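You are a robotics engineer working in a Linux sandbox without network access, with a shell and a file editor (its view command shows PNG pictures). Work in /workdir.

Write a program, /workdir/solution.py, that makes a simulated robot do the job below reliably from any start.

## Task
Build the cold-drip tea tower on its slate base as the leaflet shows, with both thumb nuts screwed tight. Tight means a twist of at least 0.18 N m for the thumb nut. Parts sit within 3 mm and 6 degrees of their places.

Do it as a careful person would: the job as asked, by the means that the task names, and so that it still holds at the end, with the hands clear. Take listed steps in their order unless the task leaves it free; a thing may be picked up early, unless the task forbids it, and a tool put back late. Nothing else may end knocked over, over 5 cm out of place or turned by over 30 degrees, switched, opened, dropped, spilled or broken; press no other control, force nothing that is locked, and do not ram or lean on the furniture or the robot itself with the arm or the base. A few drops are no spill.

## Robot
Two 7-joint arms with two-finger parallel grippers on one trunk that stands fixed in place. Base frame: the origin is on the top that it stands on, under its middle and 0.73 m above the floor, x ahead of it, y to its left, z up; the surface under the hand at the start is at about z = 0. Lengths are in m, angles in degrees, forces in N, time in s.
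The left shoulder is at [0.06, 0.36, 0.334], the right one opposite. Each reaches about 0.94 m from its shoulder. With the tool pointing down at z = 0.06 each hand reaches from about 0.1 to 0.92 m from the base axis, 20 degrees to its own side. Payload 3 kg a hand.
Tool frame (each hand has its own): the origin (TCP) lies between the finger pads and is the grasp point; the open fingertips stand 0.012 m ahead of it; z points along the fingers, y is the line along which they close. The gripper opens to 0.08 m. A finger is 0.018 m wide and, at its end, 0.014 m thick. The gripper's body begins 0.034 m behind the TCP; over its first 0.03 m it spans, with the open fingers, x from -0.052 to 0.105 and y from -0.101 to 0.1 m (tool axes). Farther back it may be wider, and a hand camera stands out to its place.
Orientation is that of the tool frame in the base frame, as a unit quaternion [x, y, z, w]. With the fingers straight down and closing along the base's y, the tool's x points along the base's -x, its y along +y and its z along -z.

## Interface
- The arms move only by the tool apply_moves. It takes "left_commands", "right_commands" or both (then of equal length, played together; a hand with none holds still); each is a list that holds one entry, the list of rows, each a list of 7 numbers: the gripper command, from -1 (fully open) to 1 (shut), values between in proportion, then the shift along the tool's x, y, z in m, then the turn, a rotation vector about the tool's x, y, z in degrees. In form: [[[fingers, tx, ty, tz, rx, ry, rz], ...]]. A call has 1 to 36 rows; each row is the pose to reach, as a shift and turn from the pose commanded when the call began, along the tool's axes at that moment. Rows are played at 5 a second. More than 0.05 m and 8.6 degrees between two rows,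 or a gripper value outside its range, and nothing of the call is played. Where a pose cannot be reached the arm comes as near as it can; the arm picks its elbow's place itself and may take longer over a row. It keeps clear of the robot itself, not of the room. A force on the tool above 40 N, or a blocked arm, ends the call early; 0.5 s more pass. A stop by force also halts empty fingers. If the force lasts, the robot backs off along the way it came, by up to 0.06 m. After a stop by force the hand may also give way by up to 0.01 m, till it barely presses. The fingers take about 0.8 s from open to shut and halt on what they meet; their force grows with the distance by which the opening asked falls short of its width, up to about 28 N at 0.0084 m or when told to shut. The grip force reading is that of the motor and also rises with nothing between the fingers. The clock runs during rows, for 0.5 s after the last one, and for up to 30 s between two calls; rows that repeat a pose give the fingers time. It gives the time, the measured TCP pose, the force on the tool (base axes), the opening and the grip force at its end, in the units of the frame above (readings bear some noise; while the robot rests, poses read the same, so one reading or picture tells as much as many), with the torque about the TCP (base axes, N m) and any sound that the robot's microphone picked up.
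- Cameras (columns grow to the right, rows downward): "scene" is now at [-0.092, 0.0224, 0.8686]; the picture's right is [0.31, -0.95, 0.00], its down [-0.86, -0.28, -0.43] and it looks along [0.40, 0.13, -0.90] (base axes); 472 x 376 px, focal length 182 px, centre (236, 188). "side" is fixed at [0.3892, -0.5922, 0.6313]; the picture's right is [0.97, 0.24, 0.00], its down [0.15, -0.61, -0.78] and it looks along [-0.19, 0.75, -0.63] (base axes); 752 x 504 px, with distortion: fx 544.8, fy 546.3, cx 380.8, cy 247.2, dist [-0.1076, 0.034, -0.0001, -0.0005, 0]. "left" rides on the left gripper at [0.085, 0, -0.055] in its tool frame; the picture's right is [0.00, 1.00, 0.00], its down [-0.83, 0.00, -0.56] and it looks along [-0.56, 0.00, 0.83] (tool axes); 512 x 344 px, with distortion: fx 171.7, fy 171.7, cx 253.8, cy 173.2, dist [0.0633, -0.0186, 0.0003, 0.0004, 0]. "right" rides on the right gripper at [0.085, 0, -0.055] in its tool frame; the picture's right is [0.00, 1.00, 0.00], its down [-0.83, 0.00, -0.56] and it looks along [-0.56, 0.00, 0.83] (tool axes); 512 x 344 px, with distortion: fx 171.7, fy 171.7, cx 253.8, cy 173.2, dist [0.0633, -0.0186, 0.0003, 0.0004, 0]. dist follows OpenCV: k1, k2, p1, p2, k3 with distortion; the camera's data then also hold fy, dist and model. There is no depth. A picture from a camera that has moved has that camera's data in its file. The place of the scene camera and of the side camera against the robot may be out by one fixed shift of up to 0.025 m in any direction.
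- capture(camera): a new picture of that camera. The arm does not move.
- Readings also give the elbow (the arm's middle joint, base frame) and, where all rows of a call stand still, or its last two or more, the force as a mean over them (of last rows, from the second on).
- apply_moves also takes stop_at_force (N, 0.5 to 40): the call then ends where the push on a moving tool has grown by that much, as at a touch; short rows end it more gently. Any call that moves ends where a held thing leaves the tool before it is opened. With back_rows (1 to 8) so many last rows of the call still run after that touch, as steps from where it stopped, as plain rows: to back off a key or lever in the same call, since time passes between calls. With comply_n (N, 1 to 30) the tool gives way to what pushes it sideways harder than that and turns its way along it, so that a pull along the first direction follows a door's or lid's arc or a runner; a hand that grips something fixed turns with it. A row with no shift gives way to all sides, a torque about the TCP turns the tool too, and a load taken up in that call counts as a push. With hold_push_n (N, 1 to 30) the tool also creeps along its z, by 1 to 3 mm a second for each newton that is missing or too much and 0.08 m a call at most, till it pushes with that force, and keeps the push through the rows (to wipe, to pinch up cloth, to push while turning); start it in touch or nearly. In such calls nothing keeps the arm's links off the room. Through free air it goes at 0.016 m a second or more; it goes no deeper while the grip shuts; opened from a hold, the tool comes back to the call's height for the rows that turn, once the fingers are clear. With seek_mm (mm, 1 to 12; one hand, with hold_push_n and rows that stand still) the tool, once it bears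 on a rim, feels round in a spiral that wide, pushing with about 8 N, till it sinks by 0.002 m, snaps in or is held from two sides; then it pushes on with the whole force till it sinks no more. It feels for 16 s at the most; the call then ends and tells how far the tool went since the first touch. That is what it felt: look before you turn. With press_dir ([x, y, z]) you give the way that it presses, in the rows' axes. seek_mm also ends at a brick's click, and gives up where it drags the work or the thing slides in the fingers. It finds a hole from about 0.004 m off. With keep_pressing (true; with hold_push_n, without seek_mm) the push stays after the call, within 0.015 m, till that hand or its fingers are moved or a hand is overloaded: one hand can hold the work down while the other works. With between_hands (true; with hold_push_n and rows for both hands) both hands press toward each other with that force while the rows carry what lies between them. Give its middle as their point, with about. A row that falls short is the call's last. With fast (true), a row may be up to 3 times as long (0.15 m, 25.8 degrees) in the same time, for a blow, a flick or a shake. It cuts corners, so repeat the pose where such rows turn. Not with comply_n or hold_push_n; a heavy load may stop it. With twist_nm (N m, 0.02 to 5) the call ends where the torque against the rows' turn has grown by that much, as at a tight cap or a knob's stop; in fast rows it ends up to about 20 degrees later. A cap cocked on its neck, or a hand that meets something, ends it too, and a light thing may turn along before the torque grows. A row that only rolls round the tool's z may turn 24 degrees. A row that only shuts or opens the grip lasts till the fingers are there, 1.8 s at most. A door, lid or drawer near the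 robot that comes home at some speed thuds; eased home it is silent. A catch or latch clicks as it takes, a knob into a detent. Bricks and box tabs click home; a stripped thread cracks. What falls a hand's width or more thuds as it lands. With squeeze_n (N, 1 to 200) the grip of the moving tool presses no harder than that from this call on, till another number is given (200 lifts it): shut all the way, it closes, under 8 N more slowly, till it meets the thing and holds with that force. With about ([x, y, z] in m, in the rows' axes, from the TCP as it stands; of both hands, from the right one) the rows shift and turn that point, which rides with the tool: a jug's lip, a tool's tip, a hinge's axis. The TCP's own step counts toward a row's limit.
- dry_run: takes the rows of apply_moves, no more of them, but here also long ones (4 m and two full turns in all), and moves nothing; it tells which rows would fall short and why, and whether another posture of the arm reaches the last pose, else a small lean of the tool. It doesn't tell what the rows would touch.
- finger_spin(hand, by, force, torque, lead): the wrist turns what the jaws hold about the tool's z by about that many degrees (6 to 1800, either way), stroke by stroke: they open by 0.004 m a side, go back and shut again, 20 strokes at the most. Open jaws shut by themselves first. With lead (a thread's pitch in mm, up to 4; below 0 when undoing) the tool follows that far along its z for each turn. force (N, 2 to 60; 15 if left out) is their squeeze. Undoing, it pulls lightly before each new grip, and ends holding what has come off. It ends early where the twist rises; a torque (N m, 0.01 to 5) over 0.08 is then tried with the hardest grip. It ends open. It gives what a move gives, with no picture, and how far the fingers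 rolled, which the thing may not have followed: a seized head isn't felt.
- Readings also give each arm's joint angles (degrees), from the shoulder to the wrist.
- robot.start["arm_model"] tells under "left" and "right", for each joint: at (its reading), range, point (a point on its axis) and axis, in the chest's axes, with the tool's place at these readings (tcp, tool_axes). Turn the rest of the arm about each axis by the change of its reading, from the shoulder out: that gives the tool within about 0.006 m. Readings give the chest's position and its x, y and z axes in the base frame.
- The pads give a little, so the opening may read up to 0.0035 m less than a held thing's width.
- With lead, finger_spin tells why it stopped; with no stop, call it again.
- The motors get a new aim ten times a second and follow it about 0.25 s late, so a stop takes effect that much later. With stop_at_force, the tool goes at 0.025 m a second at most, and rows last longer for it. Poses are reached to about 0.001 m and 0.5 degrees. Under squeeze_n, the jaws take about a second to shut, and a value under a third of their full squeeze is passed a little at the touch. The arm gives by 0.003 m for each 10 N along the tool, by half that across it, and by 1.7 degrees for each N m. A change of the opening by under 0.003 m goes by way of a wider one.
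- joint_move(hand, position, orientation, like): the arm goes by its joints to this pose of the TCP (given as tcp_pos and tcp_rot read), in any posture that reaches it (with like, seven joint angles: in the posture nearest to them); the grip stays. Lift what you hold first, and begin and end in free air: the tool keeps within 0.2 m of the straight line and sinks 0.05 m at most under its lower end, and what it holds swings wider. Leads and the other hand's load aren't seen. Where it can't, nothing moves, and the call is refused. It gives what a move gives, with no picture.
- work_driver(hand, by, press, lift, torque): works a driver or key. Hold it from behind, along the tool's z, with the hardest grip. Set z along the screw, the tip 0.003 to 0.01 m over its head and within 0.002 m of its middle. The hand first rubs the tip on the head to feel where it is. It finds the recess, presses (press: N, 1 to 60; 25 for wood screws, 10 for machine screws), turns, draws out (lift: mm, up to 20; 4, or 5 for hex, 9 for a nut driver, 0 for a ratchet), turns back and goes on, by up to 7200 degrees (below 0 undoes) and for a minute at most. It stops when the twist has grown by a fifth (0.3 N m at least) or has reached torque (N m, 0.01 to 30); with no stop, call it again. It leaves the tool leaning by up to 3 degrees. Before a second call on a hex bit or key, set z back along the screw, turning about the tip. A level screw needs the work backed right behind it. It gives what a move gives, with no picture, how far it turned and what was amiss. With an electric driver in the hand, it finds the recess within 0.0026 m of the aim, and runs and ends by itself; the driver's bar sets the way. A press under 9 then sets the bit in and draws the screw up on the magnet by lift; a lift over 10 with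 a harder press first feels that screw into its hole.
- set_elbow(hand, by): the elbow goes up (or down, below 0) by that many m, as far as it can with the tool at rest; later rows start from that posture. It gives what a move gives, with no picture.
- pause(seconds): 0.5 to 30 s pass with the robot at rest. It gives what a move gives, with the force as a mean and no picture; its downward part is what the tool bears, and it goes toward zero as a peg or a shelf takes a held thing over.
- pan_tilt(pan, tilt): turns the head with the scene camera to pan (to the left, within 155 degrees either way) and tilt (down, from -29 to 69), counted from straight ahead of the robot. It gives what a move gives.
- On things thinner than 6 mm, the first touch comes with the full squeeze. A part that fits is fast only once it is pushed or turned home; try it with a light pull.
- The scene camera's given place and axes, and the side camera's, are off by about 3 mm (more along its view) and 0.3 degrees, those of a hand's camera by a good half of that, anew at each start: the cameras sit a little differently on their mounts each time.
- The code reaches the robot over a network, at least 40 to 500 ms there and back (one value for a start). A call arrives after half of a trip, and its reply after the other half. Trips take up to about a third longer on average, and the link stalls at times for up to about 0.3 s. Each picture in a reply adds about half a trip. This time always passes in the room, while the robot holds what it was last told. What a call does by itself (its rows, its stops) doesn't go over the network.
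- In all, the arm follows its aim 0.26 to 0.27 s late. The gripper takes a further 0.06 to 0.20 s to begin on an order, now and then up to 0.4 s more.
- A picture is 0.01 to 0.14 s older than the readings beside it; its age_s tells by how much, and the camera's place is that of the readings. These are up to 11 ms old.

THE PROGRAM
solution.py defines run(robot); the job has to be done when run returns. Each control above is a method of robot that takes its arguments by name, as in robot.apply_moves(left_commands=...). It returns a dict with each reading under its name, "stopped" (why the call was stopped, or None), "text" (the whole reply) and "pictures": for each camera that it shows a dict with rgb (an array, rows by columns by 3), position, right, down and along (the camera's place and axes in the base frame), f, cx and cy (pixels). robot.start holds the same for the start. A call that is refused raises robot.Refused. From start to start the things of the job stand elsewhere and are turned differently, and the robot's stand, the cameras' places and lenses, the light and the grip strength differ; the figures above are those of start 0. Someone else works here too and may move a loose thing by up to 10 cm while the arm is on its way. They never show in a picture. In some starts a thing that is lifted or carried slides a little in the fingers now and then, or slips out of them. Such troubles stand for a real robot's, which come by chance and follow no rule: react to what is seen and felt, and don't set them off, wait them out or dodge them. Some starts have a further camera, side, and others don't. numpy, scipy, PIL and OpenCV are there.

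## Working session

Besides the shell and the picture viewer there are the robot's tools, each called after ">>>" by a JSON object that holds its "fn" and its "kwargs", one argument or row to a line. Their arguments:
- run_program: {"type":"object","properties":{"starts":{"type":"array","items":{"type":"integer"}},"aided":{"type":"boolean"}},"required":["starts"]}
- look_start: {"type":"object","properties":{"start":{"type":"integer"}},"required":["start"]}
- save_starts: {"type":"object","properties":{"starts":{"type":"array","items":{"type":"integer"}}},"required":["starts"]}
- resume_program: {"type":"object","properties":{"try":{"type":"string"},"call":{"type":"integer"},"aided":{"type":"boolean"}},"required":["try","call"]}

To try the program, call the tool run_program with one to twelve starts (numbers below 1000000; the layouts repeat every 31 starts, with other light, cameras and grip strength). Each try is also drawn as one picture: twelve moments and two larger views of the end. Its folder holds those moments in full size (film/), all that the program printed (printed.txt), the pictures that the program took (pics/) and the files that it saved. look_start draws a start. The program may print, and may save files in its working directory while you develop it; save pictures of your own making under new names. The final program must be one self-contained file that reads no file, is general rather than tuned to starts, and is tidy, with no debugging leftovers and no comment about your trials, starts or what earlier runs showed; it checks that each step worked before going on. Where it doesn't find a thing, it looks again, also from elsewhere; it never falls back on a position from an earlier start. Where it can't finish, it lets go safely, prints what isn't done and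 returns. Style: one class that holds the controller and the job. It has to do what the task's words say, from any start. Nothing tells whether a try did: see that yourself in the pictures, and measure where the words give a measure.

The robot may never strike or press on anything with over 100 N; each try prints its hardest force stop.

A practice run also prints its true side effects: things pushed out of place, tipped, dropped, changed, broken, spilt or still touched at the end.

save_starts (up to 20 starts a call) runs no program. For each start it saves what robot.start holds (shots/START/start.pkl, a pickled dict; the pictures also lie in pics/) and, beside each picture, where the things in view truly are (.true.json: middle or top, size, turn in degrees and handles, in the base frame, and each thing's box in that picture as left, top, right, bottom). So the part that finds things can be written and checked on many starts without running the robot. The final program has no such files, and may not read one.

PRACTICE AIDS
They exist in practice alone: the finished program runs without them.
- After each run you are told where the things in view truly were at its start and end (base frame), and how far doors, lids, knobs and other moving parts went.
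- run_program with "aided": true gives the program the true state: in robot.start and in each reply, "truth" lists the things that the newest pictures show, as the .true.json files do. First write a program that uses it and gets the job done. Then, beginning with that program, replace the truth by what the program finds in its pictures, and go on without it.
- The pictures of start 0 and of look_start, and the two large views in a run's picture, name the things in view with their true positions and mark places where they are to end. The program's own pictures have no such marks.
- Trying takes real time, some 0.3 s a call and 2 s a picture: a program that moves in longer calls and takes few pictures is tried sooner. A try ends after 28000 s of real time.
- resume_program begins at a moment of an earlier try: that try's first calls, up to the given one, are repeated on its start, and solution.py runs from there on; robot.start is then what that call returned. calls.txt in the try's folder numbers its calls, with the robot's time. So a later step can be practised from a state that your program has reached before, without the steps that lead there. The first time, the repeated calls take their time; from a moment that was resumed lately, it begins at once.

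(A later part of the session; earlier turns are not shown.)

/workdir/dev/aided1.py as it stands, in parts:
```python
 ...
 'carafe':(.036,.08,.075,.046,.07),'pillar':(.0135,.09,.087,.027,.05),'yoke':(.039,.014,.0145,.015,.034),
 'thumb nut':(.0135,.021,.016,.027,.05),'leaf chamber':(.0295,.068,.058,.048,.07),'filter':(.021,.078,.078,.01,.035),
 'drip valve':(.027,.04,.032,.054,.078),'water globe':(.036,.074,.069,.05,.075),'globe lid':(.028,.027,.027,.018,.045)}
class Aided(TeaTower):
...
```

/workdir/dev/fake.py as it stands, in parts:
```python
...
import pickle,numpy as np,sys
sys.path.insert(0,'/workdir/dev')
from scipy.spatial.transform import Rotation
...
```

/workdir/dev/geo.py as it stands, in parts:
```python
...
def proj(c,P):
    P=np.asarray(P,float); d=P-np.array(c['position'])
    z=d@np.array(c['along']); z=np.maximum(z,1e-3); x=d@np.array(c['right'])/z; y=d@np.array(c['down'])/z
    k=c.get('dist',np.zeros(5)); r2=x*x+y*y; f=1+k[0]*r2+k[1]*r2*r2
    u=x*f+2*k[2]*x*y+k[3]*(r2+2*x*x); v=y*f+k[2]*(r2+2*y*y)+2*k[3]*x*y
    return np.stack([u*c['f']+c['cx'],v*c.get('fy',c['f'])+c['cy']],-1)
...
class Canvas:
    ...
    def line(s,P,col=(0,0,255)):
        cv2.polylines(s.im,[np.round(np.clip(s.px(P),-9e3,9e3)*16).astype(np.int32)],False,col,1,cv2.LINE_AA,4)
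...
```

View /workdir/tmp/a.png

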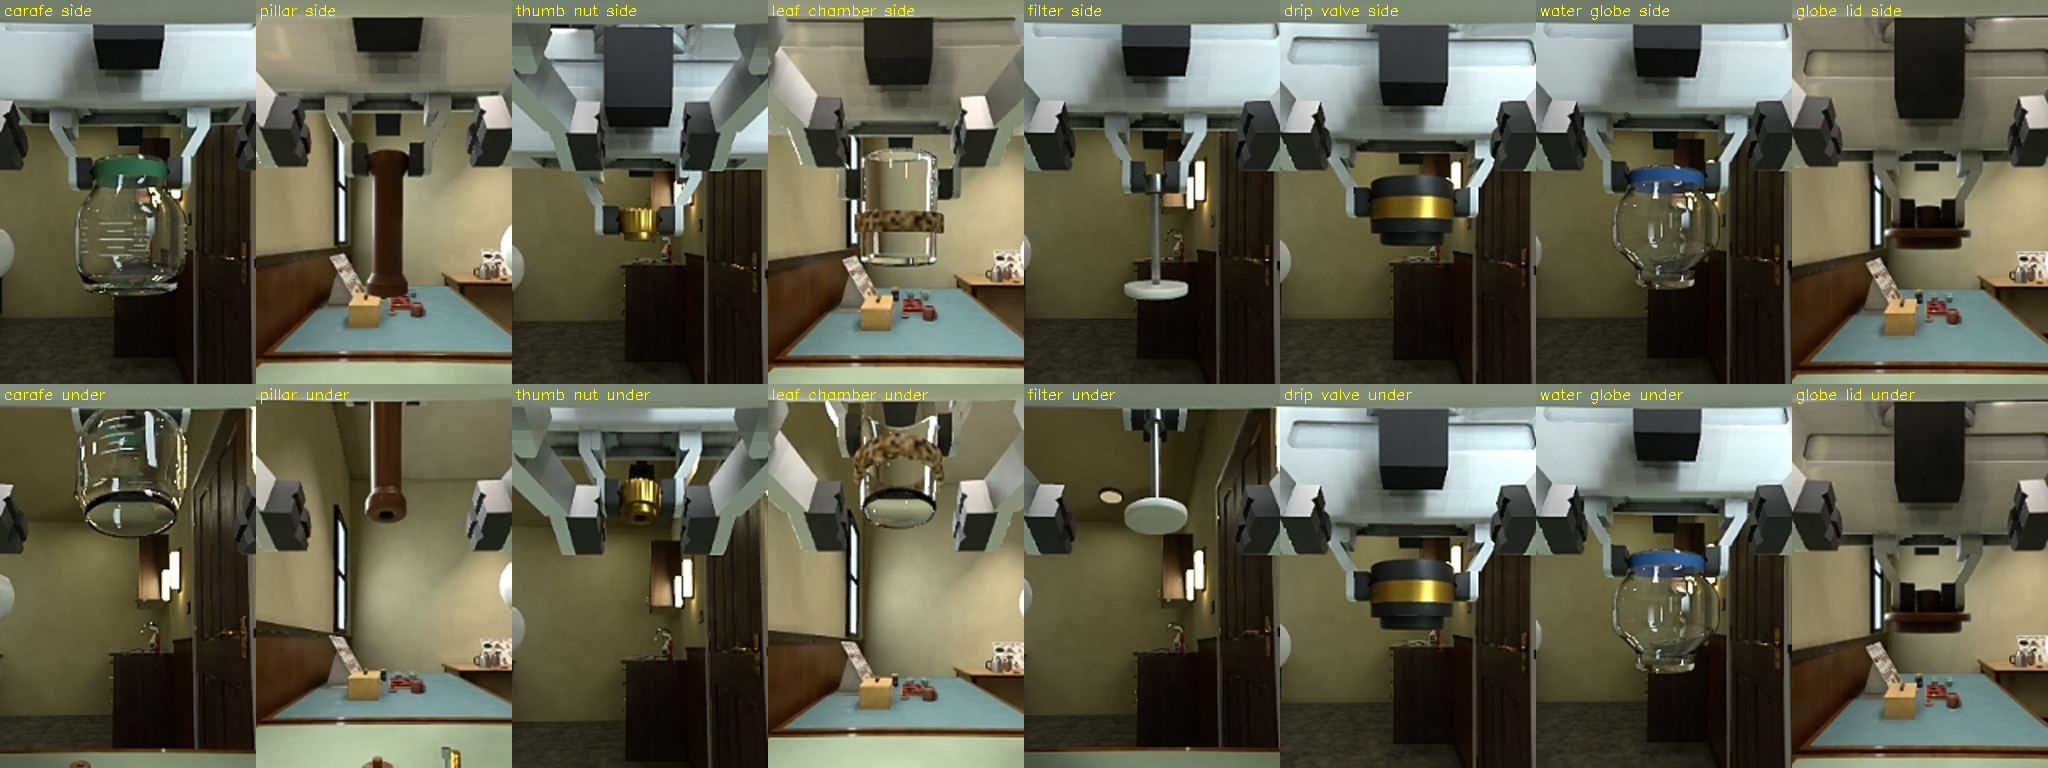

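```bash
cd /workdir; python3 - <<'EOF'
import sys; sys.path.insert(0,'/workdir/dev')
from geo import *
S=pickle.load(open('runs/006_start11/shots.pkl','rb'))
gz={'carafe':.075,'pillar':.0885,'thumb nut':.016,'leaf chamber':.0545,'filter':.0793,'drip valve':.0315,'water globe':.0746,'globe lid':.0254}
ims=[]
for s in S:
    if s['tag'].endswith('side') and not s['tag'].startswith('yoke'):
        n=s['tag'][:-5]; h='left' if s['cam']=='right' else 'right'; p,R=s[h+'_pose']; o=p+R[:,2]*gz[n]
        k=6; U,V=np.meshgrid((np.arange(-40*k,40*k))/k/1000,(np.arange(95*k,-8*k,-1))/k/1000)
        P=o+U[...,None]*R[:,1]-V[...,None]*R[:,2]; m=proj(s,P).astype(np.float32)
        im=cv2.remap(np.clip(s['rgb'][:,:,::-1]*1.5,0,255).astype(np.uint8),m[...,0],m[...,1],cv2.INTER_CUBIC)
        ov=im.copy()
        for z in range(0,95,10): cv2.line(ov,(0,(95-z)*k),(80*k,(95-z)*k),(0,255,255),1); cv2.putText(im,str(z),(2,(95-z)*k-2),0,0.45,(0,255,255))
        for y in range(-30,40,10): cv2.line(ov,((y+40)*k,0),((y+40)*k,999),(0,255,255),1)
        im=cv2.addWeighted(im,0.7,ov,0.3,0); cv2.putText(im,f"{n} camz {1000*(s['position']-o)@-R[:,2]:.0f} d {1000*abs((s['position']-o)@R[:,0]):.0f}",(30,15),0,0.5,(0,0,255),2); ims.append(im)
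cv2.imwrite('tmp/a.png',np.vstack([np.hstack(ims[:4]),np.hstack(ims[4:])]))
EOF
```

```text
(no output)
```

View /workdir/tmp/a.png

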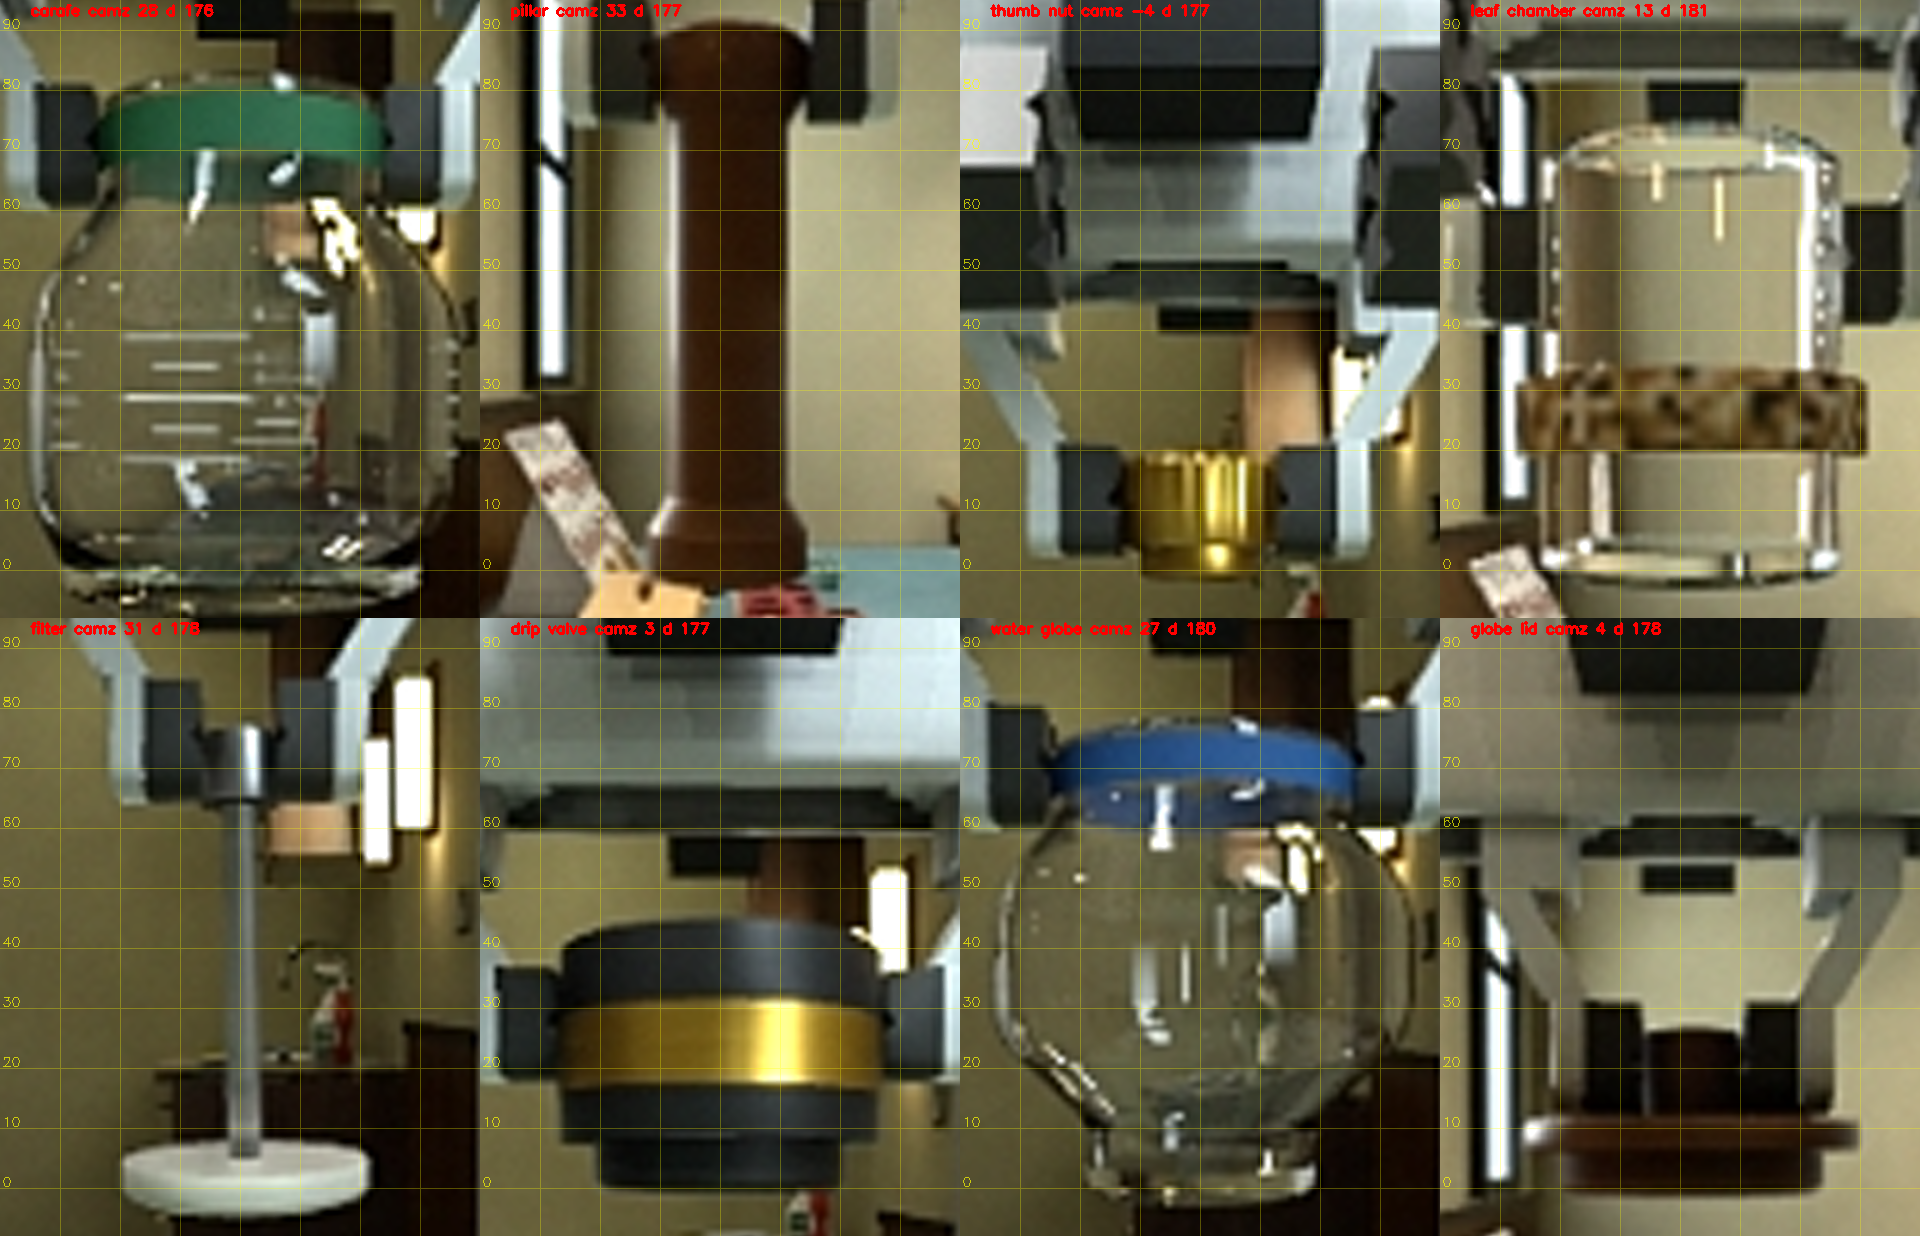

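```bash
cd /workdir; ls; ls dev runs; cat dev/motion.py
```

```text
dev
pics
runs
shots
solution.py
start0
tmp
dev:
aided1.py
fake.py
geo.py
lib0.py
motion.py
pr.sh
sheet.py
truth.py

runs:
002_start1
004_start0
005_start0
006_start11
"""Builds the cold-drip tea tower with two arms and their hand cameras."""
import cv2
import numpy as np
from scipy.spatial.transform import Rotation

HANDS = ("left", "right")
SIDE = {"left": 1.0, "right": -1.0}
SHOULDER = {hand: np.array([0.06, 0.36 * SIDE[hand], 0.334]) for hand in HANDS}
LINKS = np.array([(0, 0, 0), (0, 0, 0), (0, 0, .316), (.0825, 0, 0), (-.0825, 0, .384), (0, 0, 0), (-.088, 0, .207)])
UP = np.array([0.0, 0.0, 1.0])

# Balls that cover an arm: link, centre in the link's frame, radius.  Link 6 is the tool.
ARM_BALLS = (
    [(0, 0, y, 0, .066) for y in (-.065, .065)]
    + [(2, 0, 0, z, .066) for z in (-.2, -.1)]
    + [(3, 0, y, 0, .068) for y in (-.05, .05)]
    + [(4, 0, 0, z, .07) for z in (-.3, -.22)]
    + [(4, 0, y, z, r) for y, z, r in ((.04, -.14, .06), (.07, -.07, .055), (.075, 0, .062), (0, 0, .062))]
    + [(5, -.088, 0, z, .058) for z in (-.01, .035)]
    + [(6, 0, 0, -.14, .05), (6, 0, .07, -.138, .034), (6, 0, -.07, -.138, .034)]
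    + [(6, 0, y, -.098, .032) for y in np.linspace(-.075, .075, 7)]
    + [(6, 0, y, -.07, .025) for y in np.linspace(-.08, .08, 7)]
    + [(6, x, y, -.044, .01) for x in (-.011, .011) for y in np.linspace(-.092, .092, 14)]
    + [(6, -.037, y, z, .018) for y in (-.018, .018) for z in (-.072, -.095)]
    + [(6, .094, 0, -.068, .025), (6, .065, 0, -.085, .012), (6, .045, 0, -.096, .012)]
)
# Balls of one finger: distance from its pad, place along the tool's z, radius.
FINGER_BALLS = ((.007, .004, .008), (.009, -.006, .009), (.014, -.017, .011), (.015, -.027, .012))


class TeaTower:
    def __init__(self, robot):
        self.robot = robot
        self.state = dict(robot.start)
        self.limits = np.radians(robot.start["arm_model"]["left"]["range"])
        self.opening = {hand: 0.08 for hand in HANDS}
        self.aim = {hand: self.pose(hand) for hand in HANDS}
        self.load = {hand: None for hand in HANDS}

    # ------------------------------------------------------------------ kinematics

    @staticmethod
    def turn(axis, angle):
        """Rotation matrices about y or z, for any array of angles in radians."""
        c, s = np.cos(angle), np.sin(angle)
        o, l = np.zeros_like(c), np.ones_like(c)
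        rows = (c, -s, o, s, c, o, o, o, l) if axis == "z" else (c, o, s, o, l, o, -s, o, c)
        return np.stack(rows, -1).reshape(np.shape(angle) + (3, 3))

    def attitude(self, yaw, lean=0.0):
        """The tool pointing down, turned by yaw; a positive lean raises its camera."""
        yaw, lean = np.broadcast_arrays(np.radians(yaw), np.radians(lean))
        return self.turn("z", yaw) @ self.turn("y", np.pi + lean)

    @staticmethod
    def yaw_and_lean(rot):
        return np.degrees(np.arctan2(-rot[0, 1], rot[1, 1])), np.degrees(np.arctan2(rot[2, 0], -rot[2, 2]))

    @staticmethod
    def bearing(hand, point):
        offset = np.asarray(point)[..., :2] - SHOULDER[hand][:2]
        return np.degrees(np.arctan2(offset[..., 1], offset[..., 0]))

    def twist(self, hand, point, yaw):
        """The yaw counted from the arm's own direction, within the range of the last joint."""
        middle = -45 * SIDE[hand]
        return (yaw - self.bearing(hand, point) - middle + 180) % 360 - 180 + middle

    def frames(self, hand, joints):
        """Origins (n, 7, 3) and axes (n, 7, 3, 3) of the links for n postures."""
        origin = np.tile(SHOULDER[hand], (len(joints), 1))
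        axes = np.tile(np.eye(3), (len(joints), 1, 1))
        origins, rotations = [], []
        for i, link in enumerate(LINKS):
            origin = origin + axes @ link
            axes = axes @ (self.turn("y", joints[:, i]) if i % 2 else self.turn("z", -SIDE[hand] * joints[:, i]))
            origins.append(origin)
            rotations.append(axes)
        return np.stack(origins, 1), np.stack(rotations, 1)

    def solve(self, hand, joints, points, rots, rounds):
        """The postures nearest to the given ones that reach the poses, and their room to the joint limits."""
        low, high = self.limits.T
        for _ in range(rounds + 1):
            origins, axes = self.frames(hand, joints)
            spin = -SIDE[hand] * axes[:, :, :, 2]
            spin[:, 1::2] = axes[:, 1::2, :, 1]
            jacobian = np.concatenate([np.cross(spin, origins[:, 6:] - origins), 0.3 * spin], 2)
            error = np.hstack([points - origins[:, 6],
                               0.3 * Rotation.from_matrix(rots @ axes[:, 6].transpose(0, 2, 1)).as_rotvec()])
            for _ in range(2):
                square = jacobian.transpose(0, 2, 1) @ jacobian + 1e-5 * np.eye(6)
                step = (jacobian @ np.linalg.solve(square, error[..., None]))[..., 0]
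                held = ((joints <= low) & (step < 0)) | ((joints >= high) & (step > 0))
                if not held.any():
                    break
                jacobian[held] = 0
            joints = np.clip(joints + step / np.maximum(1, np.abs(step).max(1, keepdims=True) / 0.4), low, high)
        room = np.degrees(np.minimum(joints - low, high - joints))
        room[:, 3] = np.minimum(room[:, 3], np.degrees(joints[:, 3]) - 40)
        return joints, np.where(np.linalg.norm(error, axis=1) < 0.002, room.min(1), -90.0)

    def posture(self, hand, points, yaws, leans):
        """Elbow-up postures for the poses, and their room to the joint limits in degrees."""
        seed = np.tile([0.0, 10, 0, 130, 0, 40, 0], (len(points), 1))
        seed[:, 0] = -SIDE[hand] * self.bearing(hand, points)
        seed[:, 6] = SIDE[hand] * self.twist(hand, points, yaws)
        return self.solve(hand, np.radians(seed), points, self.attitude(yaws, leans), 14)

    # ------------------------------------------------------------------ clearance

    def balls(self, hand, joints, opening, load=None):
        """Centres (n, m, 3) and radii (m) of the balls that cover the arm and its load."""
        rows = ARM_BALLS + [(6, 0, s * (opening / 2 + y), z, r) for s in (-1, 1) for y, z, r in FINGER_BALLS]
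        rows = np.array(rows + [(6, *ball) for ball in (load or [])])
        origins, axes = self.frames(hand, joints)
        link = rows[:, 0].astype(int)
        return origins[:, link] + np.einsum("nmij,mj->nmi", axes[:, link], rows[:, 1:4]), rows[:, 4]

    @staticmethod
    def distance(points, solids):
        """Distance from points to the nearest upright solid (x, y, yaw, half x, half y, rounding, foot, top)."""
        nearest = np.full(points.shape[:-1], np.inf)
        for x, y, yaw, half_x, half_y, rounding, foot, top in solids:
            dx, dy = points[..., 0] - x, points[..., 1] - y
            if half_x or half_y:
                c, s = np.cos(np.radians(yaw)), np.sin(np.radians(yaw))
                dx, dy = np.abs(c * dx + s * dy) - half_x, np.abs(c * dy - s * dx) - half_y
                across = np.hypot(np.maximum(dx, 0), np.maximum(dy, 0)) + np.minimum(np.maximum(dx, dy), 0) - rounding
            else:
                across = np.hypot(dx, dy) - rounding
            along = np.maximum(foot - points[..., 2], points[..., 2] - top)
            outside = np.hypot(np.maximum(across, 0), np.maximum(along, 0))
            nearest = np.minimum(nearest, outside + np.minimum(np.maximum(across, along), 0))
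        return nearest

    def robot_solids(self, hand, other_joints=None):
        """The mast, the arms' feet and the other arm."""
        other = HANDS[hand == "left"]
        solids = [(0, 0, 0, 0, 0, .055, 0, .09), (-.02, 0, 0, .09, .03, 0, .08, .11)]
        solids += [(-0.15 * (z + .05), 0, 0, 0, 0, .033, z, z + .1) for z in np.arange(.1, .9, .1)]
        for x, y, _ in SHOULDER.values():
            solids += [(x, y, 0, 0, 0, .072, 0, .06), (x, y, 0, 0, 0, .064, 0, .3), (x - .085, y, 0, .07, .095, 0, 0, .03),
                       (x - .07, y, 0, .07, .07, 0, 0, .13)]
        centres, radii = self.balls(other, self.joints(other)[None] if other_joints is None else other_joints, 0.08)
        solids += [(x, y, 0, 0, 0, r, z - r, z + r) for (x, y, z), r in zip(centres[0], radii) if r > .024]
        return solids

    def clearance(self, hand, joints, solids, opening, load=None):
        """For each posture, the gap between the moving arm and the solids, the table or its own shoulder."""
        centres, radii = self.balls(hand, joints, opening, load)
        gaps = self.distance(centres[:, 4:], solids) - radii[4:]
        table = (centres[..., 2] - radii)[:, :len(ARM_BALLS)].min(1)
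        own = np.linalg.norm(centres[:, 8:, None] - centres[:, None, :4], axis=3) - radii[8:, None] - radii[:4]
        return np.minimum(np.minimum(gaps.min(1), table), own.min((1, 2)) + 0.03)

    # ------------------------------------------------------------------ moving

    def call(self, control, **arguments):
        reply = getattr(self.robot, control)(**arguments)
        self.state.update(reply)
        return reply

    def pose(self, hand):
        return np.array(self.state[hand + "_tcp_pos"]), Rotation.from_quat(self.state[hand + "_tcp_rot"]).as_matrix()

    def joints(self, hand):
        return np.radians(self.state[hand + "_joint angles"])

    def play(self, hand, poses, **options):
        """Moves the tool through the poses, one row each; returns why it was stopped, or None."""
        grip = float(np.clip(1 - self.opening[hand] / 0.04, -1, 1))
        for first in range(0, len(poses), 36):
            point, rot = self.aim[hand]
            part = poses[first:first + 36]
            rows = [[grip, *(rot.T @ (p - point)).tolist(), *Rotation.from_matrix(rot.T @ r).as_rotvec(degrees=True).tolist()]
                    for p, r in part]
            stopped = self.call("apply_moves", **{hand + "_commands": [rows]}, **options)["stopped"]
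            self.aim[hand] = part[-1]
            if stopped or "hold_push_n" in options or np.linalg.norm(self.pose(hand)[0] - part[-1][0]) > 0.008:
                self.aim[hand] = self.pose(hand)
                return stopped or "not there"
        return None

    def line(self, start, end, step):
        """Poses along a straight line, no more than step apart."""
        turn = Rotation.from_matrix(start[1].T @ end[1]).as_rotvec()
        count = int(max(np.linalg.norm(end[0] - start[0]) / step, np.linalg.norm(turn) / 0.1) + 0.999) or 1
        return [(start[0] + (end[0] - start[0]) * t, start[1] @ Rotation.from_rotvec(turn * t).as_matrix())
                for t in np.arange(1, count + 1) / count]

    def slide(self, hand, point, rot=None, step=0.02, **options):
        end = np.array(point, float), self.aim[hand][1] if rot is None else rot
        return self.play(hand, self.line(self.aim[hand], end, step), **options)

    def within_reach(self, hand, way):
        """Pushes rows of (radius, bearing, height, twist, lean) out or in till the wrist can follow."""
        way = way.copy()
        twist, lean = np.radians(way[:, 3]), np.radians(way[:, 4])
        out = np.sin(lean) * np.cos(twist)
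        flat = np.sqrt(1 - out ** 2)
        rise = way[:, 2] + 0.207 * np.cos(lean) + 0.088 * out * np.cos(lean) / flat - 0.334
        aside = (0.207 + 0.088 * out / flat) * np.sin(lean) * np.sin(twist)
        near, far = (np.sqrt(np.maximum(reach ** 2 - rise ** 2 - aside ** 2, 0.01)) for reach in (0.24, 0.69))
        offset = 0.207 * out - 0.088 * flat
        way[:, 0] = np.clip(way[:, 0], near - offset, far - offset)
        return way

    def polar(self, hand, point, yaw, lean):
        radius = np.linalg.norm(point[:2] - SHOULDER[hand][:2])
        return np.array([radius, self.bearing(hand, point), point[2], self.twist(hand, point, yaw), lean])

    def sweep(self, hand, corners, step):
        """Poses along arcs round the shoulder through the corners, easing into each."""
        ways = []
        for a, b in zip(corners, corners[1:]):
            change = b - a
            length = np.linalg.norm([change[0], np.radians(change[1]) * max(a[0], b[0]), change[2]])
            angle = np.hypot(change[1] + change[3], change[4])
            if length > 1e-4 or angle > 0.1:
                count = int(1.2 * max(length / step, angle / 7.5)) + 2
                t = np.arange(1, count + 1) / count
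                ways.append(a + np.outer(t - 0.19 * np.sin(2 * np.pi * t) / (2 * np.pi), change))
        way = np.vstack(ways) if ways else corners[-1][None]
        way[:-1] = self.within_reach(hand, way[:-1])
        bearing = np.radians(way[:, 1])
        points = np.column_stack([SHOULDER[hand][0] + way[:, 0] * np.cos(bearing),
                                  SHOULDER[hand][1] + way[:, 0] * np.sin(bearing), way[:, 2]])
        return list(zip(points, self.attitude(way[:, 1] + way[:, 3], way[:, 4])))

    def follow(self, hand, joints, poses):
        """The postures that the arm is expected to pass, or None where it could not follow."""
        passed = []
        for point, rot in poses:
            joints, room = self.solve(hand, joints.reshape(1, 7), point[None], rot[None], 3)
            if room[0] < 0:
                return None
            passed.append(joints[0])
        return np.array(passed)

    def route(self, hand, point, yaw, lean, solids):
        """The lowest way over everything to the pose; failing that, the one with the widest gap."""
        start = self.polar(hand, self.aim[hand][0], *self.yaw_and_lean(self.aim[hand][1]))
        end = self.polar(hand, point, yaw, lean)
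        step = 0.028 if self.load[hand] else 0.042
        best, widest = None, 0.002
        heights = [None] + [z for z in np.arange(0.1, 0.5, 0.04) if z > min(start[2], end[2])]
        for radius in (None, 0.33, 0.5):
            for height in heights:
                corners = [start, end]
                if height is not None:
                    over = np.array(corners)
                    over[:, 2] = np.maximum(height, over[:, 2])
                    middle = [] if radius is None else [np.array([radius, *corner[1:]]) for corner in over]
                    corners = [start, *self.within_reach(hand, np.array([over[0], *middle, over[1]])), end]
                elif radius is not None:
                    continue
                poses = [self.aim[hand]]
                for pose in self.sweep(hand, corners, step):
                    poses += self.line(poses[-1], pose, 0.048) if self.apart(poses[-1], pose) else [pose]
                joints = self.follow(hand, self.joints(hand), poses)
                if joints is None:
                    continue
                gaps = self.clearance(hand, joints, solids, self.opening[hand], self.load[hand])
                points = np.array([p for p, _ in poses])
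                away = np.minimum(np.linalg.norm(points - points[0], axis=1) * 0.3 + gaps[0],
                                  np.linalg.norm(points - points[-1], axis=1) * 0.3 + gaps[-1])
                tight = gaps < np.minimum(0.025, away - 0.002)
                if not tight.any():
                    return poses[1:]
                if gaps[tight].min() > widest:
                    best, widest = poses[1:], gaps[tight].min()
        return best

    @staticmethod
    def apart(a, b):
        return np.linalg.norm(a[0] - b[0]) > 0.049 or Rotation.from_matrix(a[1].T @ b[1]).magnitude() > 0.148
```

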